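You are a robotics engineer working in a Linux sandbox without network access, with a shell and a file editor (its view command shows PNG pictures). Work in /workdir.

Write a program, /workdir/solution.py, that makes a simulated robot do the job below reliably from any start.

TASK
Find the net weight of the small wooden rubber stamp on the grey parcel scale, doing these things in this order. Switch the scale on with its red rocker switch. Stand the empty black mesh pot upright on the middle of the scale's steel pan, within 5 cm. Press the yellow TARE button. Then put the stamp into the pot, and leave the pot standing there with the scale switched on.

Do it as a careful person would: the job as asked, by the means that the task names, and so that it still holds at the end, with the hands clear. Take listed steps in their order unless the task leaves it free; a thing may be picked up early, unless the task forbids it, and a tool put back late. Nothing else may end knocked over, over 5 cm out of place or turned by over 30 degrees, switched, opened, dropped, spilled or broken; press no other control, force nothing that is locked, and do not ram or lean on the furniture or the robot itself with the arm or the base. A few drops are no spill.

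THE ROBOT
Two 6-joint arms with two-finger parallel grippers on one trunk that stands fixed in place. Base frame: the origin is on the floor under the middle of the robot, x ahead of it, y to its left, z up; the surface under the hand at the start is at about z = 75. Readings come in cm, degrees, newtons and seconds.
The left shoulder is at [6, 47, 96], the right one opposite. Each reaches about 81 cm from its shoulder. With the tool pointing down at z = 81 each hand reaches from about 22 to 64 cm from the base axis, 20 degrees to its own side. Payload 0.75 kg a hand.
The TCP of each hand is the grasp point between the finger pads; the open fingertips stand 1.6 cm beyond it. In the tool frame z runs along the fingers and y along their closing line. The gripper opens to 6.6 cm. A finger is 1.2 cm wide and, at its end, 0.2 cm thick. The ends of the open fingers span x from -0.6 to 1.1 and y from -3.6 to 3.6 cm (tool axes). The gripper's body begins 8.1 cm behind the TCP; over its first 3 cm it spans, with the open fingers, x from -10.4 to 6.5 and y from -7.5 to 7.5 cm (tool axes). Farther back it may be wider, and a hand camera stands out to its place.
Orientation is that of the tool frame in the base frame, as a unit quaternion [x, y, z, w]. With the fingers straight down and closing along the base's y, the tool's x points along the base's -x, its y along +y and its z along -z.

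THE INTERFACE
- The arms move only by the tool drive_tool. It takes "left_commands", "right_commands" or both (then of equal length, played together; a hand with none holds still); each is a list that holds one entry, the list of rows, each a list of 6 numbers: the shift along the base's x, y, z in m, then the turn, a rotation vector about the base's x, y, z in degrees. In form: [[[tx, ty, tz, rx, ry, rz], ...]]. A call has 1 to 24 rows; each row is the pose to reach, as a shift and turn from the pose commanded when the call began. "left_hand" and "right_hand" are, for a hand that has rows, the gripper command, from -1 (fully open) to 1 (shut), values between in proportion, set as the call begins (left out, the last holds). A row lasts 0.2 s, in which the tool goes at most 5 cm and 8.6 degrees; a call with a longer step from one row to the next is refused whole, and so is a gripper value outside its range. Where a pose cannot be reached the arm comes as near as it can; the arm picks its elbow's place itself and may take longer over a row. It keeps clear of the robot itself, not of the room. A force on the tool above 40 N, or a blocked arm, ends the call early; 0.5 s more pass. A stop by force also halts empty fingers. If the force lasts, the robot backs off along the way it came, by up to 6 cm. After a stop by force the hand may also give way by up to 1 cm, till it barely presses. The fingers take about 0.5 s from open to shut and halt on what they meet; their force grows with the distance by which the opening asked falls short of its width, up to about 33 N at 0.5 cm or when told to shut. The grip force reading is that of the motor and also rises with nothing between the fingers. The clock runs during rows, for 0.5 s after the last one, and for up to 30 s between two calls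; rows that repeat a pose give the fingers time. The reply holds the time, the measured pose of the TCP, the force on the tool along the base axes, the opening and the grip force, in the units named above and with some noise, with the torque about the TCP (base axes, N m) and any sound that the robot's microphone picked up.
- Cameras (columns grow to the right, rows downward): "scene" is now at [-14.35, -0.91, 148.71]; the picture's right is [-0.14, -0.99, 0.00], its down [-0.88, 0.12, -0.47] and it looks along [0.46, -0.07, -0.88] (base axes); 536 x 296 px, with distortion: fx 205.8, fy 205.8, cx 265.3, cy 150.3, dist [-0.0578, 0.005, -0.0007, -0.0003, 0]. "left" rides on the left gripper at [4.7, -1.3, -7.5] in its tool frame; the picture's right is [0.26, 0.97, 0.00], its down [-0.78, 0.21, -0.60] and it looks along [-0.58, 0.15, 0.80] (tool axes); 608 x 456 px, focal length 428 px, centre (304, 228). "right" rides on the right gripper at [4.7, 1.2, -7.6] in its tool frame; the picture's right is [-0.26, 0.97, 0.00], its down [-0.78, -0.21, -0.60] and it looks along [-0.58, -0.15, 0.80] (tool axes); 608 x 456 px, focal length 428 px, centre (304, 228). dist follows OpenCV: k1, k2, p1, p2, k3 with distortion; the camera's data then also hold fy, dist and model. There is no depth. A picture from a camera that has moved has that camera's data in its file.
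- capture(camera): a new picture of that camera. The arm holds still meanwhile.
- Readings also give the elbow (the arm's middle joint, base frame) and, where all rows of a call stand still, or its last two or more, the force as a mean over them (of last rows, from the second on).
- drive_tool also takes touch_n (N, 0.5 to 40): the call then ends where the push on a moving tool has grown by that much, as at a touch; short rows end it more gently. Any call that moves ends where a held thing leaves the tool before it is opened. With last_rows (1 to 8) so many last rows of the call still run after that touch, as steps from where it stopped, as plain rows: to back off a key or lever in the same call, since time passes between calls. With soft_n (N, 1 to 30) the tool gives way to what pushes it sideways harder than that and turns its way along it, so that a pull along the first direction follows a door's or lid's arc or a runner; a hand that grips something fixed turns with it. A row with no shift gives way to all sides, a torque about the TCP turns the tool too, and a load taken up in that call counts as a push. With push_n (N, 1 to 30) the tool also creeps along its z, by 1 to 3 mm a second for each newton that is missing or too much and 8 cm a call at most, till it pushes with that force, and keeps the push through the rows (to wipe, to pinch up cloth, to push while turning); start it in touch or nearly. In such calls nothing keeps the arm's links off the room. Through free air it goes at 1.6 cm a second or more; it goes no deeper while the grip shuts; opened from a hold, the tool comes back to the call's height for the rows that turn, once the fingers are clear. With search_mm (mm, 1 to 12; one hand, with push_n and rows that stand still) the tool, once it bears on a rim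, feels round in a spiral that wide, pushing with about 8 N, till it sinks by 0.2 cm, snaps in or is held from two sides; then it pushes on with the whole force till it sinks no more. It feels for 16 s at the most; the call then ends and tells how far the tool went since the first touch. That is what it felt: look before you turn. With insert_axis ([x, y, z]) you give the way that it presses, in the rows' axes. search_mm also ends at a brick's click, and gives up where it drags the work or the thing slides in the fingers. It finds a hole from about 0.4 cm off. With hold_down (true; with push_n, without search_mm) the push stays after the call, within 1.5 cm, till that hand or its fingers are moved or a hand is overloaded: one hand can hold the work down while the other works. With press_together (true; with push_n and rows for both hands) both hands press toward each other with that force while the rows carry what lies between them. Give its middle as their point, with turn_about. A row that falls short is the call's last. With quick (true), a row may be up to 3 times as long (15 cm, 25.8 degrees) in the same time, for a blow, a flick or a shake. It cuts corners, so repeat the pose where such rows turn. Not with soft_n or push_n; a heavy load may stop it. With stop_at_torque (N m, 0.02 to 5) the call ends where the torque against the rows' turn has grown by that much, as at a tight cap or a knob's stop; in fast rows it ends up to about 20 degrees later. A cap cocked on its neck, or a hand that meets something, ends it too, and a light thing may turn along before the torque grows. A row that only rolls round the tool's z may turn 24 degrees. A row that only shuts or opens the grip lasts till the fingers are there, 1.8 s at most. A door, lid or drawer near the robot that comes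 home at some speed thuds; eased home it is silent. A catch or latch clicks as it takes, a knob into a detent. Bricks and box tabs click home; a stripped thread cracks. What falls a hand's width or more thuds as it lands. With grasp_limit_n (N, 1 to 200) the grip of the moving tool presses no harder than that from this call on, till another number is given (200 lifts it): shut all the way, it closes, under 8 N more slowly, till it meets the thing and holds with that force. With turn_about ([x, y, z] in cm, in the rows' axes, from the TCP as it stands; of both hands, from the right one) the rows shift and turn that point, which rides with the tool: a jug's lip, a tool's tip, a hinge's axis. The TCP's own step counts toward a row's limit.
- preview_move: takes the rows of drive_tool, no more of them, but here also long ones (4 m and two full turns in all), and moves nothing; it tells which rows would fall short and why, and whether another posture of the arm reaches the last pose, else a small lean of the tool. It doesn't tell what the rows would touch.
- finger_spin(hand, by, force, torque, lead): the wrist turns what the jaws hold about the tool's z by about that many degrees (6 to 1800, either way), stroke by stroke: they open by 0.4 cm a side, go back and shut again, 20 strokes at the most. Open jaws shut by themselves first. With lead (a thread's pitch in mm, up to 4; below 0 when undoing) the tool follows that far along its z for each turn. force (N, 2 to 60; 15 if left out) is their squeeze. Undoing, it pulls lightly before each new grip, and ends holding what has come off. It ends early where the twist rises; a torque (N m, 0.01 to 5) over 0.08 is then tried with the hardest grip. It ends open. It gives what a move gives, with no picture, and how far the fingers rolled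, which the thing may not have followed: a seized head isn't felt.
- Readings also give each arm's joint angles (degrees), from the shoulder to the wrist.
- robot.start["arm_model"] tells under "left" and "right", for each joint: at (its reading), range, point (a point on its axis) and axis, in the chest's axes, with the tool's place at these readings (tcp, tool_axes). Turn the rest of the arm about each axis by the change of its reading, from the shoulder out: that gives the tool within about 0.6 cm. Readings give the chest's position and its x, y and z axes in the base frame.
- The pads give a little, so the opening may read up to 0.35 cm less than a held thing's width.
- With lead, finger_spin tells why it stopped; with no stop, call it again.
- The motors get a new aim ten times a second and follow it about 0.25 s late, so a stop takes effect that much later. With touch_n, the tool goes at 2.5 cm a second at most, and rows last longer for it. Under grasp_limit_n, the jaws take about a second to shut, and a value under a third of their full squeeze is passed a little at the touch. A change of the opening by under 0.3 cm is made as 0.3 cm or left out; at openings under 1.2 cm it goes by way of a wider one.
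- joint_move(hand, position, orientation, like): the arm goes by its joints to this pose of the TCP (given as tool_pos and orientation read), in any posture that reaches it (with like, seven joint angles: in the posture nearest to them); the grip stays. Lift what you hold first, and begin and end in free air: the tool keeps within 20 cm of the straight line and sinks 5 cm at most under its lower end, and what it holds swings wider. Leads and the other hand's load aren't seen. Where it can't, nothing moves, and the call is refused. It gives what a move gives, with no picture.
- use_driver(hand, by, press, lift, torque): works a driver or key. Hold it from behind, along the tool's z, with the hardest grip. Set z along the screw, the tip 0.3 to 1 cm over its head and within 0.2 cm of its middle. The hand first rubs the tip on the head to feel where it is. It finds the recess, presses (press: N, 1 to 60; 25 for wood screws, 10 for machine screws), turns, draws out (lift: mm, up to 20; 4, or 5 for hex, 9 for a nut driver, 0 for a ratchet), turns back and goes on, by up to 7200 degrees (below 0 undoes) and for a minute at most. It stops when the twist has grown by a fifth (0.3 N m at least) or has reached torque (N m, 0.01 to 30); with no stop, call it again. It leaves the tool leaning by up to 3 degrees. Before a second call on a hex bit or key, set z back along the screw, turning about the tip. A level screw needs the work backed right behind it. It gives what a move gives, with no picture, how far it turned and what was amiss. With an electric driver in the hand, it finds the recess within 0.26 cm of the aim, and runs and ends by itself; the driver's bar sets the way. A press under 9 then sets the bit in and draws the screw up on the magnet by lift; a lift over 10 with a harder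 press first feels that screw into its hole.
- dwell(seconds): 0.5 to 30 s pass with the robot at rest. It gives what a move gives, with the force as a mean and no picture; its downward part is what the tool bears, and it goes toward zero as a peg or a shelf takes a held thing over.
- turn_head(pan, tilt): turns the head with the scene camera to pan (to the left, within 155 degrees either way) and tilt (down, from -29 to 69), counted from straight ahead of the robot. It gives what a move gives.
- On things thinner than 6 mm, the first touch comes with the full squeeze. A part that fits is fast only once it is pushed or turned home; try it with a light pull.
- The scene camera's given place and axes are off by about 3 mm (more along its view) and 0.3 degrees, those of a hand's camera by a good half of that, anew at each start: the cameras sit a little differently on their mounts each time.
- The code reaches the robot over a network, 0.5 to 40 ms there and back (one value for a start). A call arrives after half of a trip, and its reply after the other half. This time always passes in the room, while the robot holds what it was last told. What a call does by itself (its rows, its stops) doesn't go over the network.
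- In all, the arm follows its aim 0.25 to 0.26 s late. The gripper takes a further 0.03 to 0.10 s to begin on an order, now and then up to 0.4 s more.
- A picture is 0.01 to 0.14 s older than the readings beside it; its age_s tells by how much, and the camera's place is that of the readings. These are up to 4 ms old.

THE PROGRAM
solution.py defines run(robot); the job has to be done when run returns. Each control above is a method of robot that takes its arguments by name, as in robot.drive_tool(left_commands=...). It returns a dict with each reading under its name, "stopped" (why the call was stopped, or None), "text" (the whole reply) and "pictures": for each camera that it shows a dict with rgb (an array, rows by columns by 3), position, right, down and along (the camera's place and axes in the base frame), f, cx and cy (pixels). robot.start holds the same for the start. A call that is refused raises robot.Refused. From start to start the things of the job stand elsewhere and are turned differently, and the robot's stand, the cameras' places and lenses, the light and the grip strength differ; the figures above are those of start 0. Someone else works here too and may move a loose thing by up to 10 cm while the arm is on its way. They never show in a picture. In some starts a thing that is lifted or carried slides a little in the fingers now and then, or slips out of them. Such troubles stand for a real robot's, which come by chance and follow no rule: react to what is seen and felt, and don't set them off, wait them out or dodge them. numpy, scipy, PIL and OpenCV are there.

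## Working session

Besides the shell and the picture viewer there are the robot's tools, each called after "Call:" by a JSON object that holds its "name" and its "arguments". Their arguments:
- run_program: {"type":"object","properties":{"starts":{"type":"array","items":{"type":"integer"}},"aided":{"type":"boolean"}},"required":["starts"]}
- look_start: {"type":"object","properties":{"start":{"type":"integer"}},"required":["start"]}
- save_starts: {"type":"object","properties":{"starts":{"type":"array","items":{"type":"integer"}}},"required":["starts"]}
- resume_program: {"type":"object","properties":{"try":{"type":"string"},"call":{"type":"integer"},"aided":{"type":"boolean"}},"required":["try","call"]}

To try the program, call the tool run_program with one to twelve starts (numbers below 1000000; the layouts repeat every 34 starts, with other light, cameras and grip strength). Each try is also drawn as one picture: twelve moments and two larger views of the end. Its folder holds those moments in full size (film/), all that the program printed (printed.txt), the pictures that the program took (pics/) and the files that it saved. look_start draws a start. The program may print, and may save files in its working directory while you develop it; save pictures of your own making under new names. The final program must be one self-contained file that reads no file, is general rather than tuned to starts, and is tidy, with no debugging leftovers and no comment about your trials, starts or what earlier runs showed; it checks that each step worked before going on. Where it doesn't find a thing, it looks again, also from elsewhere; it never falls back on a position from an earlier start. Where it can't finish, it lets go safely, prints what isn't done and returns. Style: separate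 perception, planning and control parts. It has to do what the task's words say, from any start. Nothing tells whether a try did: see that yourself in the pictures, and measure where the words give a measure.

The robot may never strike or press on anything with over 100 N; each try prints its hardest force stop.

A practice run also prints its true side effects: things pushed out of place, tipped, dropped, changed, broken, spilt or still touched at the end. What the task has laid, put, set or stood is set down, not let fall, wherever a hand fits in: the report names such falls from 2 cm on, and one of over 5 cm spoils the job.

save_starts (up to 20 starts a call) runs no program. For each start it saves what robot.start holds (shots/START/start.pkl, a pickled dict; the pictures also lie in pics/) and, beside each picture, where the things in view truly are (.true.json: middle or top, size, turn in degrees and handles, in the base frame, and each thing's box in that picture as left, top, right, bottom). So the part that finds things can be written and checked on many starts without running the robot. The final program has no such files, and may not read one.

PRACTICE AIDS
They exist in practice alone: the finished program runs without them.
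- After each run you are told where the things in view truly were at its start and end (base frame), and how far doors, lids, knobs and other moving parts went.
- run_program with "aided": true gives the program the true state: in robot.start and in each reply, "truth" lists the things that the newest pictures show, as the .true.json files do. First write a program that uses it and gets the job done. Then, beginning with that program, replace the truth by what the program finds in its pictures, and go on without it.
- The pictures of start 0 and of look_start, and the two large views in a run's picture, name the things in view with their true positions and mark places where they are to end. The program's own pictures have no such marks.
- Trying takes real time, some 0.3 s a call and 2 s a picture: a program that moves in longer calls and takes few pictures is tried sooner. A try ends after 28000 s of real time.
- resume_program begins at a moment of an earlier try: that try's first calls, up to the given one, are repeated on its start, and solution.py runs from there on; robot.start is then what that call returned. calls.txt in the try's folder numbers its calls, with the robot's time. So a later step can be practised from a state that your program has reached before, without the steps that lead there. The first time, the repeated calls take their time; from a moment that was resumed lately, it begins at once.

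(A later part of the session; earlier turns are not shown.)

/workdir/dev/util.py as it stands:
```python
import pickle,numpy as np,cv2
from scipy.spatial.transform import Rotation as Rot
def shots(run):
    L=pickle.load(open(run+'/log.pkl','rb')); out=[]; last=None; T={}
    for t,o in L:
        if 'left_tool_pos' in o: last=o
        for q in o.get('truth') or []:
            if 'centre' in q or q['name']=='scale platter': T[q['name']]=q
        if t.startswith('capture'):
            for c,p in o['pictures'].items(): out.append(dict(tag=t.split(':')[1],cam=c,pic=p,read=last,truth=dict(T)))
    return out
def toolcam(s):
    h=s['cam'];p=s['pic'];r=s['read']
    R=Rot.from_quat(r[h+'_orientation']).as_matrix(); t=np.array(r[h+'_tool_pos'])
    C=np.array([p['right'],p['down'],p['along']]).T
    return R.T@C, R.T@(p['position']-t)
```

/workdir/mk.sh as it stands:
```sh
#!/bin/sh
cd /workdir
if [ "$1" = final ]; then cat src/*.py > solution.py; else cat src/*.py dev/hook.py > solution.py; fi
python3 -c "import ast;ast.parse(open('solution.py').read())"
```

```bash
cd /workdir && cat src/d_plan.py
```

```text
# ---------------------------------------------------------------------------------------------
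# Planning
# ---------------------------------------------------------------------------------------------

EASY_STRETCH, FULL_STRETCH = 0.978, 0.993  # shares of the arm's length from shoulder to wrist
TRAVEL_HEIGHT = 22.0  # of the empty tool over the bench
BUTTON_LOOKS, POT_LOOKS, STAMP_LOOKS = (10.0, 4.5), (11.0, 5.0), (11.0, 4.0)  # heights over the contact
POT_GRIP_DEPTH = 1.2  # of the TCP under the rim
KNOB_GRIP = np.array([0.3, 0.0, 0.9])  # the knob's widest place in the tool frame
POT_INSIDE = 3.75
GRIPPER_BODY = np.vstack([box(np.linspace(-10.4, 6.5, 6), np.linspace(-7.5, 7.5, 5), (-8.1, -11.1)),
                          box((-4, 0, 4), (-4, 0, 4), (-5.5, -15.0, -20.0))])


class Kinematics:
    """An arm of waist, shoulder, elbow and a three-axis wrist, measured from the robot's own model."""

    def __init__(self, model, chest):
        points = chest(model["point"])
        self.shoulder = points[1]
        self.upper_arm = np.linalg.norm(points[3] - points[1])
        self.forearm = np.linalg.norm(points[5] - points[3])
        self.hand = np.linalg.norm(chest(model["tcp"]) - points[5])

    def forearm_frame(self, waist, shoulder, elbow):
        """The wrist's place, with z along the forearm and y along the elbow's axis."""
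        upper, lower = (turn(UP * waist) @ turn((0, pitch, 0)) for pitch in (shoulder, shoulder + elbow))
        return Pose(self.shoulder + self.upper_arm * upper[:, 2] + self.forearm * lower[:, 2], lower)

    def pose(self, joints):
        wrist = Rotation.from_euler("ZYZ", joints[3:], degrees=True).as_matrix()
        return self.forearm_frame(*joints[:3]) @ Pose(self.hand * wrist[:, 2], wrist)

    def stretch(self, pose):
        """The share of the arm's length that a tool pose asks for."""
        return np.linalg.norm(pose((0, 0, -self.hand)) - self.shoulder) / (self.upper_arm + self.forearm)

    def joints(self, pose):
        """The joint angles for a tool pose, elbow up. A roll of 0 has the camera toward the shoulder."""
        span = pose((0, 0, -self.hand)) - self.shoulder
        a, b, c = self.upper_arm, self.forearm, np.linalg.norm(span)
        elbow = np.degrees(np.arccos(np.clip((c * c - a * a - b * b) / (2 * a * b), -1, 1)))
        lift = np.degrees(np.arccos(np.clip((a * a + c * c - b * b) / (2 * a * c), -1, 1)))
        arm = heading(span), angle_between(span, UP) - lift, elbow
        w = self.forearm_frame(*arm).R.T @ pose.R
        return np.array([*arm, heading(w[:, 2]), angle_between(w[:, 2], UP), heading((-w[2, 0], w[2, 1]))])


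    def bearing(self, point):
        return heading(point - self.shoulder)

    def strain(self, pose):
        """0 for a pose well within the joints' ranges, and growing with how far it lies beyond."""
        _, shoulder, elbow, twist, pitch, roll = self.joints(pose)
        excess = (200 * (self.stretch(pose) - EASY_STRETCH), shoulder - 78, elbow - 150,
                  abs(twist) - 100, 14 - pitch, pitch - 118, abs(roll) - 164)
        return float(np.maximum(excess, 0).sum())

    def leaned_into_reach(self, pose, pivot):
        """The pose, leaned about a pivot by as little as brings the wrist within reach."""
        for _ in range(25):
            if self.stretch(pose) <= FULL_STRETCH:
                break
            pose = pose.turned(turn(UP * self.bearing(pose.p)) @ (0, -1.0, 0), pivot)
        return pose

    def raised(self, pose, height):
        """The pose at that height or above, drawn in toward the shoulder as far as its reach needs."""
        pose = pose.shifted(UP * max(height - pose.p[2], 0.0))
        inward = unit(flat(self.shoulder - pose.p))
        for _ in range(80):
            if self.stretch(pose) <= FULL_STRETCH:
                break
            pose = pose.shifted(0.25 * inward)
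        return pose

    def path(self, start, goal, step):
        """Poses from start to goal on an arc round the waist, the tool rolling the way its joint allows."""
        def coordinates(pose):
            bearing = self.bearing(pose.p)
            local = Pose(self.shoulder, turn(UP * bearing)).inverse @ pose
            lean = turn_onto(-UP, local.R[:, 2])
            level = (turn(lean) @ tool_axes(0, 0, 0)).T @ local.R
            roll = self.joints(pose)[5]
            return np.array([bearing, *local.p, *lean, roll + wrapped(heading(level[:, 0]) - roll)])

        def pose_at(c):
            return Pose(self.shoulder, turn(UP * c[0])) @ Pose(c[1:4], turn(c[4:7]) @ tool_axes(0, 0, c[7]))

        a, b = coordinates(start), coordinates(goal)
        turning = abs(b[0] - a[0]) + np.linalg.norm((b - a)[4:])
        count = int(max(1, np.ceil(np.linalg.norm(goal.p - start.p) / step), np.ceil(turning / min(7.5, 5 * step))))
        return [pose_at(a + (b - a) * (k + 1) / count) for k in range(count)]


def tool_axes(bearing, tilt, roll):
    """Fingers down, leaning toward a bearing. The camera is under the fingers at roll 0, over them at 180."""
    return turn(UP * bearing) @ turn((0, 180 - tilt, 0)) @ turn(UP * roll)


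def gap_to_box(points, pose, corners):
    local = pose.inverse(points)
    outside = np.maximum(corners.min(0) - local, local - corners.max(0))
    return (np.linalg.norm(np.maximum(outside, 0), axis=1) + np.minimum(outside.max(1), 0)).min()


@dataclass
class World:
    """What is known of the things; a pose is None where the thing hasn't been found."""
    bench: float
    scale: Pose = None
    pot: Pose = None
    stamp: Pose = None

    def crowding(self, tool, ignore=None):
        """By how much the gripper's body lacks a safe distance from the bench and the things."""
        points = tool(GRIPPER_BODY)
        gaps = [points[:, 2].min() - self.bench - 2.0]
        for name, corners in (("scale", np.vstack([HOUSING, PAN.corners])),
                              ("pot", box((-4, 4), (-4, 4), (0, POT_HEIGHT))),
                              ("stamp", box((-3, 3), (-2, 2), (0, 7.5)))):
            if name != ignore and getattr(self, name) is not None:
                gaps.append(gap_to_box(points, getattr(self, name), corners))
        return max(0.0, 2.5 - min(gaps))


def cheapest(options):
    return min(options, key=lambda option: option[0])[1:]


def view_cost(axes):
    """A price for how far the hand camera's line of sight past the fingertips is from the vertical."""
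    return (angle_between(axes @ (-0.45, 0.0, 0.89), -UP) / 25) ** 2


def fingertip(axes):
    """The point of the shut fingertips, in the tool frame, that touches a level surface first."""
    return FINGERTIP + (0.4 * np.clip(-axes[2, 0] / 0.15, -1, 1), 0.0, 0.0)


def pressing_pose(point, axes):
    return Pose(point - axes @ fingertip(axes), axes)


def plan_press(arms, world, point):
    """The arm and the tool's axes for looking at a point of the panel and pressing it."""
    def options():
        for side, arm in arms.items():
            for tilt, roll in product(range(5, 50, 4), range(-160, 161, 20)):
                axes = tool_axes(arm.bearing(point), tilt, roll)
                contact = pressing_pose(point, axes)
                look = contact.shifted(UP * BUTTON_LOOKS[0])
                across = abs(axes[:, 0] @ world.scale.R[:, 0])
                cost = (tilt / 20) ** 2 + view_cost(axes) + 0.5 * across + 3 * (arm.strain(contact) + arm.strain(look))
                yield cost + 5 * (world.crowding(contact) + world.crowding(look)), side, axes
    return cheapest(options())


def plan_look(arms, world, point, near, distance=22.0, avoid=()):
    """An arm and a tool pose that show a point between the open fingers, from no line of sight in avoid."""
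    def options():
        for side, arm in arms.items():
            for tilt, roll in product(range(-10, 50, 6), range(-160, 161, 20)):
                axes = tool_axes(arm.bearing(point), tilt, roll)
                sight = axes @ unit(np.array([-0.45, 0.0, 0.89]))
                tool = Pose(point - (distance - 9.0) * sight, axes)
                cost = view_cost(axes) + 3 * arm.strain(tool) + 5 * world.crowding(tool)
                cost += np.linalg.norm(turn_vector(axes @ near[side].R.T)) / 120
                cost += np.linalg.norm(tool.p - near[side].p) / 25
                if world.pot is not None:
                    line = np.linspace(point, tool((4.7, 0, -7.5)), 15)
                    fingers = tool(box((0,), (-5, 0, 5), (1.6, -3.0)))
                    gap = gap_to_box(np.vstack([line, fingers]), world.pot, box((-4, 4), (-4, 4), (0, POT_HEIGHT)))
                    cost += 3 * max(0.0, 3.0 - gap)
                yield cost + sum(4 * (angle_between(sight, line) < 14) for line in avoid), side, tool, sight
    return cheapest(options())


def plan_spot(arms, scale, pot_side, stamp_side):
    """Where to stand the pot: the middle of the pan, or a little nearer where the arms' reach is short."""
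    def options():
        for shift in box(np.arange(-3, 3.1, 0.5), np.arange(-3, 3.1, 0.5), (0,)):
            if np.linalg.norm(shift) <= 3.0:
                spot = scale.p + shift
                far = [np.linalg.norm(flat(spot - arms[side].shoulder)) for side in (stamp_side, pot_side)]
                yield max(far[0] - 58, 0) ** 2 + 0.4 * max(far[1] - 62, 0) ** 2 + 1.2 * shift @ shift, spot
    return cheapest(options())[0]


def wall_grip(pot, axes, wall):
    """The tool's pose with the pot's wall between the fingers; wall is the sign of tool y toward that wall."""
    outward = wall * unit(flat(axes[:, 1]))
    point = pot((0, 0, POT_HEIGHT - POT_GRIP_DEPTH)) + (POT_RADIUS - 0.1) * outward
    return Pose(point - axes @ (FINGERTIP[0], 0, 0), axes)


def knob_grip(stamp, axes):
    return Pose(stamp((0, 0, KNOB_HEIGHT)) - axes @ KNOB_GRIP, axes)


def plan_transfer(arm, world, name, grips, looks, above):
    """A grip that suits both where a thing stands and the place above its goal: the tool's axes and the grip.

    Each grip is a function of the thing's pose and the tool's axes."""
    thing = getattr(world, name)

    def cost_at(pose, grip, tilt, swing, heights):
        tool = grip(pose, tool_axes(arm.bearing(pose.p) + swing, tilt, 180))
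        strain = sum(arm.strain(tool.shifted(UP * height)) for height in heights)
        return 3 * strain + 5 * world.crowding(tool, name) + abs(swing) / 200

    def options():
        for grip, tilt, sign in product(grips, range(12, 50, 3), (-1, 1)):
            swings = [sign * swing for swing in range(12, 130, 6)]
            pick, swing = min((cost_at(thing, grip, tilt, s, (0, looks[0])), s) for s in swings)
            place = min(cost_at(Pose(above, np.eye(3)), grip, tilt, s, (0,)) for s in swings[:8])
            yield pick + place + tilt / 10, tool_axes(arm.bearing(thing.p) + swing, tilt, 180), grip
    return cheapest(options())


def plan_hold(arm, held, point, roll_sign):
    """The tool's pose that has a held thing upright with its foot at a point, turned as suits the arm."""
    def options():
        for yaw in range(0, 360, 4):
            tool = Pose(point, turn(UP * yaw)) @ held.inverse
            roll = arm.joints(tool)[5]
            yield 3 * arm.strain(tool) + abs(roll - 155 * roll_sign) / 50 + 50 * (roll * roll_sign < 0), tool
    return cheapest(options())[0]


def room_in_pot(pot, points):
    """The least distance from the pot's wall of those points that are under its rim."""
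    local = pot.inverse(points)
    under = local[local[:, 2] < POT_HEIGHT + 0.1]
    return POT_INSIDE - np.linalg.norm(under[:, :2], axis=1).max(initial=0.0)


def plan_lowering(arm, pot, entry, held, opening):
    """The tool's lowest pose with the stamp in the pot and room for the fingers to open.

    Leaning the stamp puts the slanting fingers nearer to the middle of the pot's mouth."""
    wedges = [finger(side, opening + 0.3) for side in (-1, 1)]
    edges = np.vstack([np.linspace(wedge[:4], wedge[4:], 23).reshape(-1, 3) for wedge in wedges])
    block = held(box((-3, 3), (-1.4, 1.4), (0.0, 2.0)))
    forward = unit(flat(entry.R[:, 0]))

    def options():
        for lean, shift, gap in product(range(0, 15, 2), np.arange(-0.4, 0.61, 0.1), np.arange(0.0, 2.6, 0.1)):
            tool = entry.turned(lean * np.cross(UP, forward))
            corners = tool(block)
            tool = tool.shifted(flat(pot.p - corners.mean(0)) + shift * forward
                                + UP * (pot.p[2] + POT_FLOOR + gap - corners[:, 2].min()))
            fall = tool(block).mean(0)[2] - 1.0 - pot.p[2] - POT_FLOOR
            lack = max(0, -room_in_pot(pot, tool(edges))) + max(0, 0.25 - room_in_pot(pot, tool(block)))
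            yield fall + lean / 40 + 8 * lack + 200 * max(0, arm.stretch(tool) - FULL_STRETCH + 0.004), tool, gap
    return cheapest(options())
```

```bash
cd /workdir && cat src/e_hand.py src/f_job.py dev/hook.py dev/lib.py
```

```text
# ---------------------------------------------------------------------------------------------
# Control
# ---------------------------------------------------------------------------------------------

BENCH_HEIGHT = 75.0
FULL_OPENING = 6.6
JOINT_PLAY = np.array([0.18, 0.85, 0.32, 0.1, 0.25, 0.15])  # how far each joint's friction holds it behind its aim


class Setback(Exception):
    """An attempt at a step has failed; the step may be tried again."""


class Body:
    """The robot, its latest readings and its scene camera."""

    def __init__(self, robot):
        self.robot = robot
        self.readings = robot.start
        self.chest = Pose(np.array(robot.start["chest position"]), np.array(robot.start["chest axes"]).T)
        self.sounds = []
        self.hands = {side: Hand(self, side) for side in ("left", "right")}
        self.arms = {side: hand.arm for side, hand in self.hands.items()}

    def call(self, control, **arguments):
        try:
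            self.readings = getattr(self.robot, control)(**arguments)
        except self.robot.Refused as refusal:
            raise Setback(f"the robot refused a move ({refusal})")
        self.sounds += [line for line in self.readings["text"].splitlines() if line.startswith("heard")]
        return self.readings

    def picture(self, camera):
        return self.robot.capture(camera=camera)["pictures"][camera]

    def scene(self):
        """A new view of the scene camera, with the grippers left out."""
        view = View(self.picture("scene"))
        for hand in self.hands.values():
            view.block(hand.tool(box((-10, 6.5), (-7.5, 7.5), (-8, -13))), 1)
            for side in (-1, 1):
                view.block(hand.tool(np.vstack([finger(side, hand.opening), finger_root(side, hand.opening)])), 2)
        return view


class Hand:
    """One arm with its gripper and camera.

    The joints' readings miss some degrees of sag. Each look at a thing whose upright is known updates
    a correction for that, and all poses given to or by this class are the corrected ones."""

    def __init__(self, body, side):
        self.body, self.side = body, side
        self.arm = Kinematics(body.robot.start["arm_model"][side], body.chest)
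        picture = body.robot.start["pictures"][side]
        self.stated_mount = self.reading.inverse @ camera_pose(picture)
        self.mount = find_mount(picture, self.stated_mount, self.opening)
        self.correction = np.eye(3)
        self.play = np.zeros(6)

    def _read(self, name):
        return np.array(self.body.readings[f"{self.side}_{name}"])

    @property
    def reading(self):
        return Pose(self._read("tool_pos"), Rotation.from_quat(self._read("orientation")).as_matrix())

    @property
    def tool(self):
        return Pose(self.reading.p, self.correction @ self.reading.R)

    @property
    def opening(self):
        return float(self._read("opening"))

    @property
    def force(self):
        return self._read("wrist_force")

    @property
    def roll_sign(self):
        return np.sign(self.arm.joints(self.reading)[5])

    def view(self):
        picture = self.body.picture(self.side)
        reading = camera_pose(picture) @ self.stated_mount.inverse
        tool = Pose(reading.p, self.correction @ reading.R)
        view = View(picture, tool @ self.mount, tool.p)
        for side in (-1, 1):
            view.block(tool(finger(side, self.opening)), 6)
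            view.block(tool(finger_root(side, self.opening)), 10)
        return view

    def straighten(self, view, seen, expected):
        """Take the tilt between a thing as seen and as it must stand for the hand's own; return the thing's pose."""
        fix = turn_onto(seen.R @ expected.R[2], UP)
        self.correction = turn(fix) @ self.correction
        return seen.turned(fix, view.pivot)

    def _drive(self, rows, **options):
        return self.body.call("drive_tool", **{f"{self.side}_commands": [rows]}, **options)

    def _follow(self, path, **options):
        """Drive through poses as they should read, each joint led by the play that its friction asks for."""
        joints, play = self.arm.joints(self.reading), self.play
        aims = [self.arm.pose(joints + play)]
        for pose in path:
            last, joints = joints, self.arm.joints(pose)
            play = np.clip(play + 12 * JOINT_PLAY * wrapped(joints - last), -JOINT_PLAY, JOINT_PLAY)
            start, aim = aims[-1], self.arm.pose(joints + play)
            shift, rotation = aim.p - start.p, turn_vector(aim.R @ start.R.T)
            count = int(max(np.linalg.norm(shift) / 4.5, np.linalg.norm(rotation) / 8.3)) + 1
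            aims += [start.turned(rotation * k / count).shifted(shift * k / count) for k in range(1, count + 1)]
        aims += [aims[-1]] * 2
        for first in range(0, len(aims) - 1, 24):
            start = aims[first]
            rows = [[*((aim.p - start.p) / 100), *turn_vector(aim.R @ start.R.T)] for aim in aims[first + 1:first + 25]]
            reply = self._drive([[float(value) for value in row] for row in rows], **options)
            if reply["stopped"] or "out of reach" in reply["text"]:
                break
        self.play = np.clip(play + wrapped(joints - self.arm.joints(self.reading)), -JOINT_PLAY, JOINT_PLAY)
        return reply["stopped"]

    def _target(self, goal, pivot=None):
        target = Pose(goal.p, self.correction.T @ goal.R)
        return self.arm.leaned_into_reach(target, goal.p if pivot is None else pivot)

    def move(self, goal, within=0.5, step=2.5, pivot=None):
        """Go to a pose, and correct till the tool is within that distance of it."""
        target = self._target(goal, pivot)
        for attempt in range(6):
            miss = np.linalg.norm((target.p - self.reading.p) * (1.0, 1.0, 0.6))
            if miss < within and np.linalg.norm(turn_vector(target.R @ self.reading.R.T)) < 0.6 + 3 * within:
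                return
            stopped = self._follow(self.arm.path(self.reading, target, step))
            if stopped:
                raise Setback(f"the {self.side} arm was stopped ({stopped})")
        if np.linalg.norm(target.p - self.reading.p) > within + 0.8:
            raise Setback(f"the {self.side} arm can't get to its place")

    def rise(self, height):
        if self.tool.p[2] < height - 1.0:
            lifted = self.arm.raised(self.reading, height)
            self.move(Pose(lifted.p, self.correction @ lifted.R), 1.5)

    def travel(self, goal, within=0.5):
        """Go to a pose by way of a height that is clear of all things."""
        height = BENCH_HEIGHT + TRAVEL_HEIGHT
        if np.linalg.norm(flat(goal.p - self.tool.p)) > 4 or np.linalg.norm(turn_vector(goal.R @ self.tool.R.T)) > 20:
            self.rise(height)
            self.move(self.arm.raised(goal, height), 2.0, 3.5)
        self.move(goal, within)

    def park(self):
        """Stand clear of the things and of the scene camera's view."""
        place = self.arm.shoulder + (23.0, -0.06 * self.arm.shoulder[1], 9.0)
        if np.linalg.norm(place - self.tool.p) > 4:
            self.rise(BENCH_HEIGHT + TRAVEL_HEIGHT)
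            roll = np.clip(self.arm.joints(self.reading)[5], -150, 150)
            self.move(Pose(place, tool_axes(self.arm.bearing(place), 0, roll)), 3.0, 3.5)

    def grip(self, opening):
        """Open the fingers that wide; 0 shuts them."""
        command = float(np.clip(1 - 2 * opening / FULL_OPENING, -1, 1))
        self._drive([[0.0] * 6] * 3, **{f"{self.side}_hand": command})

    def feel_down(self, goal, done, step=0.25, pivot=None):
        """Step down the line to a pose till done(the push so far in cm of lag, in N) or the pose is reached."""
        target = self._target(goal, pivot)
        line = self.arm.path(self.reading, target, step)
        heights = np.array([pose.p[2] for pose in line])
        lag, free = 0.0, None
        for _ in range(len(line) + 30):
            height = self.reading.p[2]
            if height < target.p[2] + 0.05:
                return False
            aim = line[int(np.argmin(abs(heights - (height - step))))]
            if self._follow([aim]):
                return True
            lag = max(0.0, lag + self.reading.p[2] - aim.p[2] - 0.04)
            free = self.force[2] if free is None or lag < 0.05 else free
            if done(lag, self.force[2] - free):
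                return True
        return True


class Job:
    def __init__(self, robot):
        self.body = Body(robot)
        self.world = World(BENCH_HEIGHT)
        self.switched_on = False

    def park(self):
        for hand in sorted(self.body.hands.values(), key=lambda hand: hand.tool.p[2]):
            hand.park()

    def take_turn(self, side):
        """The hand of that side, with the other one out of its way."""
        self.body.hands["left" if side == "right" else "right"].park()
        return self.body.hands[side]

    def side_for(self, point):
        return min(self.body.arms, key=lambda side: np.linalg.norm(point - self.body.arms[side].shoulder))

    def survey(self):
        self.park()
        self.body.call("turn_head", pan=0, tilt=50)
        view = self.body.scene()
        self.world.scale = find_scale(view, np.array([48, 0, BENCH_HEIGHT]), 26)
        self.world.pot = self.find(view, POT, (0,))
        self.world.stamp = self.find(view, STAMP, range(0, 180, 20))

    def find(self, view, shape, yaws):
        guesses = [[Pose(np.array([45.0, y, BENCH_HEIGHT]), turn(UP * yaw)) for yaw in yaws] for y in (-45, -15, 15, 45)]
        fit = find_far(view, shape, guesses, 22)[0]
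        return fit.pose if fit.score > 0.7 else None

    def look_at(self, hand, shape, guess, radius=3.5, yaws=(0,), hidden=()):
        view = hand.view()
        for corners in hidden:
            view.block(hand.tool(corners), 8)
        fit = find_close(view, shape, guess, radius)
        if fit.score < 0.6 and yaws:
            fit = find_close(view, shape, guess, 12.0, yaws)
        if fit.score < 0.6:
            raise Setback("it isn't where it was seen")
        return view, fit, hand.straighten(view, fit.pose, guess)

    def close_in(self, hand, shape, thing, contact, heights, yaws=(0,)):
        """Come down over a thing, looking at each height; return where it is for this hand."""
        hand.travel(contact(thing).shifted(UP * heights[0]), 0.8)
        thing = self.look_at(hand, shape, thing, yaws=yaws)[2]
        for _ in range(4):
            aim = contact(thing)
            if np.linalg.norm(flat(aim.p - hand.tool.p)) > 2.5:
                hand.move(aim.shifted(UP * heights[0]), 0.8)
            else:
                hand.move(aim.shifted(UP * heights[1]), 0.25)
            thing = self.look_at(hand, shape, thing, 2.0, yaws)[2]
            if np.linalg.norm(contact(thing).p + UP * heights[1] - hand.tool.p) < 0.8:
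                return thing
        raise Setback("the hand doesn't settle over it")

    def read_scale(self):
        lines = []
        point = self.world.scale(DISPLAY.mean(0))
        for _ in range(3):
            near = {side: hand.tool for side, hand in self.body.hands.items()}
            side, tool, line = plan_look(self.body.arms, self.world, point, near, avoid=lines)
            lines.append(line)
            hand = self.take_turn(side)
            hand.travel(tool, 1.0)
            view, fit, _ = self.look_at(hand, scale_shape(self.switched_on), self.world.scale)
            text = read_display(view, fit.pose)
            if text is not None:
                return text
        return None

    def press(self, spot):
        side, axes = plan_press(self.body.arms, self.world, self.world.scale(spot))
        hand = self.take_turn(side)
        scale = self.close_in(hand, scale_shape(self.switched_on), self.world.scale,
                              lambda scale: pressing_pose(scale(spot), axes), BUTTON_LOOKS)
        contact = pressing_pose(scale(spot), axes)
        hand.grip(0)
        hand.move(contact.shifted(UP * 1.0), 0.1, 1.0, scale(spot))
        self.body.sounds.clear()
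        hand.feel_down(contact.shifted(UP * -1.5), lambda lag, push: self.body.sounds or push > 20, pivot=scale(spot))
        hand.move(contact.shifted(UP * 6.0), 1.5)
        hand.grip(FULL_OPENING)

    def switch_on(self):
        self.press(ROCKER + (0.8, 0, 0.1))
        self.switched_on = True
        print("display", self.read_scale())

    def held_pose(self, hand, shape, held, doubt):
        view = hand.view()
        fit = fit_shape(view, shape, hand.tool @ held, doubt)
        return fit, hand.tool.inverse @ fit.pose

    def stand_pot(self):
        world = self.world
        hand = self.take_turn(self.side_for(world.pot.p))
        spot = plan_spot(self.body.arms, world.scale, hand.side, self.side_for(world.stamp.p))
        grips = [lambda pot, axes, wall=wall: wall_grip(pot, axes, wall) for wall in (-1, 1)]
        axes, grip = plan_transfer(hand.arm, world, "pot", grips, POT_LOOKS, spot + 2.5 * UP)
        pot = self.close_in(hand, POT, world.pot, lambda pot: grip(pot, axes), POT_LOOKS)
        hand.move(grip(pot, axes), 0.15, 1.5)
        pot = self.look_at(hand, POT, pot, 1.0)[2]
        hand.move(grip(pot, axes), 0.15, 1.5)
        held = hand.tool.inverse @ pot
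        hand.grip(0)
        self.held_pose(hand, POT, held, Doubt(0.4, 0.4, 0, 5))
        hand.move(hand.tool.shifted(UP * (spot[2] + 2.5 - pot.p[2])), 1.0, 2.0)
        fit, held = self.held_pose(hand, POT, held, Doubt(0.4, 0.4, 0, 5))
        tool = plan_hold(hand.arm, held, spot, hand.roll_sign)
        hand.move(tool.shifted(UP * 2.5), 0.5, 2.0)
        fit, held = self.held_pose(hand, POT, held, Doubt(0.4, 0.4, 0, 5))
        self.body.scene()
        tool = plan_hold(hand.arm, held, spot, hand.roll_sign)
        hand.move(tool.shifted(UP * 1.5), 0.2)
        hand.feel_down(tool.shifted(UP * -1.5), lambda lag, push: lag > 0.4)
        hand.view()
        hand.grip(4.0)
        hand.rise(hand.tool.p[2] + 6.0)
        hand.grip(FULL_OPENING)
        hand.park()
        fit = find_far(self.body.scene(), POT, [[Pose(world.scale.p, np.eye(3))]], 12)[0]
        world.pot = fit.pose
        print("pot", fit.score, fit.pose.p - world.scale.p, spot - world.scale.p)

    def tare(self):
        print("display", self.read_scale())
        self.press(TARE)
        print("display", self.read_scale())

    def put_stamp(self):
        world = self.world
        hand = self.take_turn(self.side_for(world.stamp.p))
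        over_rim = UP * (POT_HEIGHT + 1.0)
        axes, _ = plan_transfer(hand.arm, world, "stamp", [knob_grip], STAMP_LOOKS, world.pot.p + over_rim)
        stamp = self.close_in(hand, STAMP, world.stamp, lambda stamp: knob_grip(stamp, axes), STAMP_LOOKS,
                              range(0, 180, 15))
        hand.move(knob_grip(stamp, axes), 0.12, 1.5)
        stamp = self.look_at(hand, STAMP, stamp, 1.0)[2]
        hand.move(knob_grip(stamp, axes), 0.12, 1.5)
        held = hand.tool.inverse @ stamp
        hand.grip(0)
        self.held_pose(hand, STAMP, held, Doubt(0.3, 0.3, 5, 4))
        hand.move(hand.tool.shifted(UP * (world.pot.p[2] + 2.5 - stamp.p[2])), 1.0, 2.0)
        fit, held = self.held_pose(hand, STAMP, held, Doubt(0.3, 0.3, 5, 4))
        pot = world.pot
        entry = plan_hold(hand.arm, held, pot.p + over_rim, hand.roll_sign)
        inward = unit(flat(hand.arm.shoulder - pot.p))
        hand.move(entry.shifted(10.5 * inward - UP * (POT_HEIGHT - 1.5)), 1.0, 2.0)
        hand.move(entry.shifted(10.5 * inward + UP * 0.7), 1.0, 2.0)
        hidden = [held(part.corners) for part in STAMP]
        for back in (4.0, 0.0, 0.0):
            entry = plan_hold(hand.arm, held, pot.p + over_rim, hand.roll_sign)
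            hand.move(entry.shifted(back * inward + 0.2 * back * UP), 0.15 + 0.2 * back, pivot=pot.p + over_rim)
            pot = self.look_at(hand, POT, pot, 2.5, hidden=hidden)[2]
            fit, held = self.held_pose(hand, STAMP, held, Doubt(0.2, 0.2, 3, 3))
        entry = plan_hold(hand.arm, held, pot.p + over_rim, hand.roll_sign)
        low, gap = plan_lowering(hand.arm, pot, entry, held, hand.opening)
        print("gap", gap, "lean", (low @ held).lean, "tilt", 180 - entry.lean, 180 - low.lean)
        hand.move(entry.shifted(UP * -3.0), 0.12, 0.7, pot.p + over_rim - 3 * UP)
        self.look_at(hand, POT, pot, 1.0, hidden=hidden)
        hand.move(low.shifted(UP * 1.5), 0.15, 0.8)
        self.look_at(hand, POT, pot, 1.0, hidden=hidden)
        hand.feel_down(low.shifted(UP * -(gap + 0.5)), lambda lag, push: lag > 0.3)
        print("foot over floor", (hand.tool @ held).p[2] - pot.p[2] - POT_FLOOR)
        hand.view()
        hand.grip(hand.opening + 0.6)
        hand.view()
        hand.rise(hand.tool.p[2] + 6.0)
        hand.grip(FULL_OPENING)
        hand.view()
        print("display", self.read_scale())
        self.park()
        self.body.scene()


def run(robot):
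    job = Job(robot)
    job.survey()
    job.switch_on()
    job.stand_pot()
    job.tare()
    job.put_stamp()


# ---- dev hook ----
import pickle as _pk, traceback as _tb, os as _os, time as _time
np.set_printoptions(precision=2,suppress=True,linewidth=200)
_LOG=[]; _N=[0]; _ROB=[None]; _TR=open('trace.txt','w')
def _t(*a): print(*a,file=_TR,flush=True)
_print=print
def print(*a,**k):
    _print(*a,**k)
    if 'file' not in k: _print('PRINT',*a,file=_TR,flush=True)
class _Rob:
    def __init__(s,r): s._r=r; s.start=r.start; s.Refused=r.Refused; s.n=0; s.truth={}
    def __getattr__(s,name):
        f=getattr(s._r,name)
        def g(**k):
            o=f(**k); s.n+=1
            oo=dict(o)
            if 'pictures' in oo: oo['pictures']={c:{a:b for a,b in p.items() if a!='rgb'} for c,p in oo['pictures'].items()}
            _LOG.append((name,k,oo))
            for q in o.get('truth') or []:
                if 'centre' in q or q['name']=='scale platter': s.truth[q['name']]=q
            if name=='drive_tool':
                h='left' if 'left_commands' in k else 'right'; rows=k[h+'_commands'][0]
                ex=[l for l in o['text'].split('\n') if not l.startswith(('left_','right_','chest','head pan','time','left joints','right joints'))]
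                _t(' #%d t=%.1f %s n=%d d=%s'%(s.n,o['time'],h[0],len(rows),np.array(rows[-1][:3])*100),'g=%.2f'%k[h+'_hand'] if h+'_hand' in k else '','->',o[h+'_tool_pos'],'F',o[h+'_wrist_force'],'op',o[h+'_opening'],o[h+'_grasp_force'],o['stopped'] or '',*ex)
            return o
        return g
def _overlay(view,shape,fit,tag):
    _N[0]+=1; name='fit%03d_%s'%(_N[0],shape[-1].name)
    im=np.clip(view.rgb,0,255).astype(np.uint8).copy(); im[view.blocked>0]=im[view.blocked>0]//2+np.uint8([40,0,0])
    for part,P,Nn in outline(view,shape,fit.pose,6):
        for u in view.project(fit.pose(P)):
            if abs(u).max()<5000: cv2.circle(im,tuple(int(round(a)) for a in u),1 if im.shape[0]>400 else 0,(255,0,255),-1)
    cv2.putText(im,'%s %s %.2f'%(name,tag,fit.score),(3,im.shape[0]-6),0,.5,(255,255,0),1)
    cv2.imwrite(name+'.jpg',im[...,::-1],[1,85])
    tr=_ROB[0].truth.get({'foot':'pen pot','knob':'rubber stamp','display':'scale platter'}.get(shape[-1].name))
    _t(name,tag,'#%d'%_ROB[0].n,'score %.2f'%fit.score,' '.join('%s %.2f/%.2f'%(k,fit.support[k],fit.visible[k]) for k in fit.support),'p',fit.pose.p,'lean %.1f'%fit.pose.lean,('true %s tilt %s'%(tr.get('centre',tr.get('top')),tr.get('tilt')) if tr else ''))
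    return name
_depth=[0]
def _wrap(fn,pick=lambda r:r):
    def g(view,shape,*a,**k):
        _depth[0]+=1
        try: r=fn(view,shape,*a,**k)
        finally: _depth[0]-=1
        if _depth[0]==0 and shape[-1].name in('foot','knob','display') and pick(r) is not None:
            name=_overlay(view,shape,pick(r),fn.__name__)
            pl=lambda x: ('Pose',x.p,x.R) if isinstance(x,Pose) else ('Doubt',x.across,x.up,x.yaw,x.aim) if isinstance(x,Doubt) else [pl(y) for y in x] if isinstance(x,list) else x
            _pk.dump(dict(fn=fn.__name__,rgb=view.rgb.astype(np.uint8),blocked=np.packbits(view.blocked),cam=pl(view.camera),pivot=view.pivot,focal=view.focal,centre=view.centre,dist=view.distortion,shape=shape[-1].name,args=[pl(x) for x in a],result=pl(pick(r).pose),score=pick(r).score),open(name+'.pkl','wb'))
        return r
    return g
fit_shape=_wrap(fit_shape); find_close=_wrap(find_close); find_far=_wrap(find_far,lambda r:r[0] if r else None)
for _n in ('find_held','find_lying'):
    if _n in globals(): globals()[_n]=_wrap(globals()[_n])
def _quiet(fn):
    def g(*a,**k):
        _depth[0]+=1
        try: return fn(*a,**k)
        finally: _depth[0]-=1
    return g
find_scale=_quiet(find_scale)
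_rd=read_display
def read_display(view,scale):
    r=_rd(view,scale); im,sh=display_image(view,scale); np.save('lcd%03d.npy'%_N[0],im); _t('LCD',repr(r),'shown %.2f'%sh); return r
_st=Hand.straighten
def _straighten(self,*a,**k):
    r=_st(self,*a,**k); _t('   -> p',r.p,'correction',turn_vector(self.correction),'tilt %.0f'%(180-self.tool.lean),'q',np.round(self.arm.joints(self.reading))); return r
Hand.straighten=_straighten
_si=Setback.__init__
def _sinit(self,*a):
    _t('SETBACK',*a); _si(self,*a)
Setback.__init__=_sinit
_run=run
def run(robot):
    _ROB[0]=_Rob(robot); t0=_time.process_time()
    try: _run(_ROB[0])
    except Exception:
        print(_tb.format_exc()[-900:])
    finally:
        _t('cpu %.0f'%(_time.process_time()-t0))
        _pk.dump(_LOG,open('calls.pkl','wb'))
import sys,os; sys.path.insert(0,'/workdir/dev')
from util import *
import glob as _g
exec(compile(''.join(open(f).read() for f in sorted(_g.glob('/workdir/src/*.py'))),'src','exec'))
np.set_printoptions(precision=2,suppress=True,linewidth=200)
def toolpose(s):
    h=s['cam'];r=s['read']; return Pose(np.array(r[h+'_tool_pos']),Rot.from_quat(r[h+'_orientation']).as_matrix())
def hview(s,mask=True):
    T=toolpose(s); v=View(s['pic'],pivot=T.p); op=s['read'][s['cam']+'_opening']
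    if mask:
        for sg in(-1,1): v.block(T(finger(sg,op)),12); v.block(T(finger_root(sg,op)),12)
    return v
def truepose(T,name):
    if name=='scale': t=T['scale platter']; return Pose(np.array(t['top']),turn(UP*t['yaw']))
    t=T['pen pot' if name=='pot' else 'rubber stamp']; return Pose(np.array(t['centre'][:2]+[t['foot_top_z'][0]]),turn(UP*t['yaw']))
def draw(v,shape,pose,im=None,col=(255,0,255),k=1):
    if im is None:
        im=v.rgb.astype(np.uint8).copy(); im[v.blocked>0]=im[v.blocked>0]//2+np.uint8([50,0,0])
        if k!=1: im=cv2.resize(im,None,fx=k,fy=k,interpolation=cv2.INTER_CUBIC)
    for part,P,N in outline(v,shape,pose,5):
        for u,n in zip(v.project(pose(P)),N):
            u=(u+.5)*k-.5
            if abs(u).max()<5000: cv2.circle(im,tuple(np.round(u).astype(int)),1,col,-1)
    return im
def save(ims,out='m0.png',cols=4,scale=1.):
    h=max(i.shape[0] for i in ims);w=max(i.shape[1] for i in ims); cols=min(cols,len(ims))
    W=np.zeros((h*((len(ims)+cols-1)//cols),w*cols,3),np.uint8)
    for k,i in enumerate(ims): W[(k//cols)*h:(k//cols)*h+i.shape[0],(k%cols)*w:(k%cols)*w+i.shape[1]]=i
    cv2.imwrite('/workdir/'+out,cv2.resize(W,None,fx=scale,fy=scale,interpolation=cv2.INTER_AREA)[...,::-1])
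def startshots(s):
    import json
    d=pickle.load(open(f'/workdir/shots/{s}/start.pkl','rb')); T={}
    for c in ['scene','left','right']:
        for t in json.load(open(f'/workdir/shots/{s}/pics/000_{c}.true.json'))['things']:
            if 'centre' in t or t['name']=='scale platter': T[t['name']]=t
    return {c:dict(cam=c,pic=d['pictures'][c],read=d,truth=T,tag='start') for c in d['pictures']}
```

```bash
cd /workdir && ./mk.sh && ls runs | tail
```

```text
002_start1
004_start4
005_start2
006_start3
006_start8
```

Call:
{"name": "run_program", "arguments": {"starts": [0,1,6], "aided": true}}

```text
start 0: the program ran to its end; ended at 224 s after 159 calls; force stops 0; side effects: none; picture: runs/007_start0/film.png
truly, at the start (base frame, cm): scale switch middle [55.3, 17.5, 79.5], turned to -8.0 degrees (shut -8.0, open 8.0); pen pot middle [48.3, -26.0, 79.9], turned -51.0 degrees; scale platter top [39.9, 3.7, 80.8], turned 94.0 degrees; tare button middle [55.8, 11.1, 79.5], slid to -0.0 (shut 0.0, open 0.3); rubber stamp middle [36.1, 33.5, 78.7], turned -105.0 degrees; pen pot top [48.3, -26.0, 75.4], turned -51.0 degrees; parcel scale middle [42.9, 3.9, 77.9], turned 94.0 degrees; sleeve snippet middle [60.8, 28.6, 75.1], turned -90.0 degrees
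truly, at the end (base frame, cm): pen pot middle [40.0, 2.2, 85.7], turned -23.0 degrees; scale platter top [39.9, 3.7, 80.8], turned 94.0 degrees; rubber stamp middle [40.4, 1.9, 84.9], turned -116.0 degrees; marker pen middle [45.0, 50.0, 75.9], turned -90.0 degrees
truly, parts that move: scale switch turns from -8 (shut) to 8 (open) degrees: -8 at the start, -8 to 8 on the way, 8 at the end; tare button slides from 0 (shut) to 3 (open) mm: -0 at the start, -0 to 2.4 on the way, -0 at the end; pressure roller turns from 0 (shut) to 360 (open) degrees: 0 at the start, 0 to 0 on the way, 0 at the end; tape hub turns from 0 (shut) to 360 (open) degrees: 0 at the start, 0 to 0 on the way, 0 at the end; tape brake turns from 0 (shut) to 7 (open) degrees: -0 at the start, -0 to -0 on the way, -0 at the end
display 
pot 0.9226006191950464 [ 0.72 -1.59  0.01] [0. 0. 0.]
display 55
display 0
gap 0.1 lean 6.000000001084223 tilt 12.104562262900146 6.108684220028692
foot over floor 0.10393594424986075
display 55

start 1: the program ran to its end; ended at 70 s after 50 calls; force stops 1, the hardest at 40 N; side effects: pen pot is still touched; picture: runs/007_start1/film.png
truly, at the start (base frame, cm): scale switch middle [59.7, -7.6, 79.5], turned to -8.0 degrees (shut -8.0, open 8.0); pen pot middle [34.5, -18.7, 79.9], turned 18.0 degrees; scale platter top [46.5, 8.4, 80.8], turned 2.0 degrees; tare button middle [53.2, -7.8, 79.5], slid to -0.0 (shut 0.0, open 0.3); rubber stamp middle [33.9, 39.4, 78.7], turned 164.0 degrees; pen pot top [34.5, -18.7, 75.4], turned 18.0 degrees; parcel scale middle [46.6, 5.4, 77.9], turned 2.0 degrees
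truly, at the end (base frame, cm): scale switch middle [59.7, -7.6, 79.5], turned to 8.0 degrees (shut -8.0, open 8.0); pen pot middle [45.7, 6.9, 86.6], turned 28.0 degrees; scale platter top [46.5, 8.4, 80.8], turned 2.0 degrees; tare button middle [53.2, -7.8, 79.5], slid to -0.0 (shut 0.0, open 0.3); rubber stamp middle [33.9, 39.4, 78.7], turned 164.0 degrees; pen pot top [45.8, 6.8, 82.1], turned 28.0 degrees; parcel scale middle [46.6, 5.4, 77.9], turned 2.0 degrees; sleeve snippet middle [60.8, 28.6, 75.1], turned -90.0 degrees; marker pen middle [45.0, 50.0, 75.9], turned -90.0 degrees
truly, parts that move: scale switch turns from -8 (shut) to 8 (open) degrees: -8 at the start, -8 to 8 on the way, 8 at the end; tare button slides from 0 (shut) to 3 (open) mm: -0 at the start, -0 to -0 on the way, -0 at the end; pressure roller turns from 0 (shut) to 360 (open) degrees: 0 at the start, 0 to 0 on the way, 0 at the end; tape hub turns from 0 (shut) to 360 (open) degrees: 0 at the start, 0 to 0 on the way, 0 at the end; tape brake turns from 0 (shut) to 7 (open) degrees: -0 at the start, -0 to -0 on the way, -0 at the end
display 0
Traceback (most recent call last):
  File "solution.py", line 1127, in run
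    try: _run(_ROB[0])
         ~~~~^^^^^^^^^
  File "solution.py", line 1049, in run
    job.stand_pot()
    ~~~~~~~~~~~~~^^
  File "solution.py", line 979, in stand_pot
    hand.move(tool.shifted(UP * 2.5), 0.5, 2.0)
    ~~~~~~~~~^^^^^^^^^^^^^^^^^^^^^^^^^^^^^^^^^^
  File "solution.py", line 818, in move
    raise Setback(f"the {self.side} arm was stopped ({stopped})")
<run_path>.Setback: the right arm was stopped (stopped in row 3 (right hand): the force on the tool passed its limit at 40 N (the readings are from after the stop); the commanded pose is now the measured one)

start 6: the program ran to its end; ended at 59 s after 37 calls; force stops 0; side effects: none; picture: runs/007_start6/film.png
truly, at the start (base frame, cm): scale switch middle [37.0, 5.2, 79.6], turned to -8.0 degrees (shut -8.0, open 8.0); pen pot middle [46.5, -29.8, 79.9], turned 177.0 degrees; scale platter top [56.5, -1.9, 81.0], turned -148.0 degrees; tare button middle [42.5, 8.7, 79.6], slid to -0.0 (shut 0.0, open 0.3); rubber stamp middle [40.3, 34.4, 78.7], turned -91.0 degrees; parcel scale middle [54.9, 0.7, 78.1], turned -148.0 degrees; sleeve snippet middle [60.8, 28.6, 75.1], turned -90.0 degrees
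truly, at the end (base frame, cm): pen pot middle [45.9, -37.9, 79.9], turned 178.0 degrees; scale platter top [56.5, -1.9, 81.0], turned -148.0 degrees; tare button middle [42.5, 8.7, 79.6], slid to -0.0 (shut 0.0, open 0.3); rubber stamp middle [40.3, 34.4, 78.7], turned -91.0 degrees; pen pot top [45.9, -37.9, 75.4], turned 178.0 degrees; sleeve offcut middle [68.5, -35.9, 74.7], turned -90.0 degrees; parcel scale middle [54.9, 0.7, 78.1], turned -148.0 degrees; marker pen middle [45.0, 50.0, 75.9], turned -90.0 degrees; sleeve offcut middle [60.5, -61.0, 75.1], turned -90.0 degrees
truly, parts that move: scale switch turns from -8 (shut) to 8 (open) degrees: -8 at the start, -8 to 8 on the way, 8 at the end; tare button slides from 0 (shut) to 3 (open) mm: -0 at the start, -0 to -0 on the way, -0 at the end; pressure roller turns from 0 (shut) to 360 (open) degrees: 0 at the start, 0 to 0 on the way, 0 at the end
display 0
Traceback (most recent call last):
  File "solution.py", line 1127, in run
    try: _run(_ROB[0])
         ~~~~^^^^^^^^^
  File "solution.py", line 1049, in run
    job.stand_pot()
    ~~~~~~~~~~~~~^^
  File "solution.py", line 969, in stand_pot
    pot = self.close_in(hand, POT, world.pot, lambda pot: grip(pot, axes), POT_LOOKS)
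  File "solution.py", line 920, in close_in
    thing = self.look_at(hand, shape, thing, 2.0, yaws)[2]
            ~~~~~~~~~~~~^^^^^^^^^^^^^^^^^^^^^^^^^^^^^^^
  File "solution.py", line 907, in look_at
    raise Setback("it isn't where it was seen")
<run_path>.Setback: it isn't where it was seen
```

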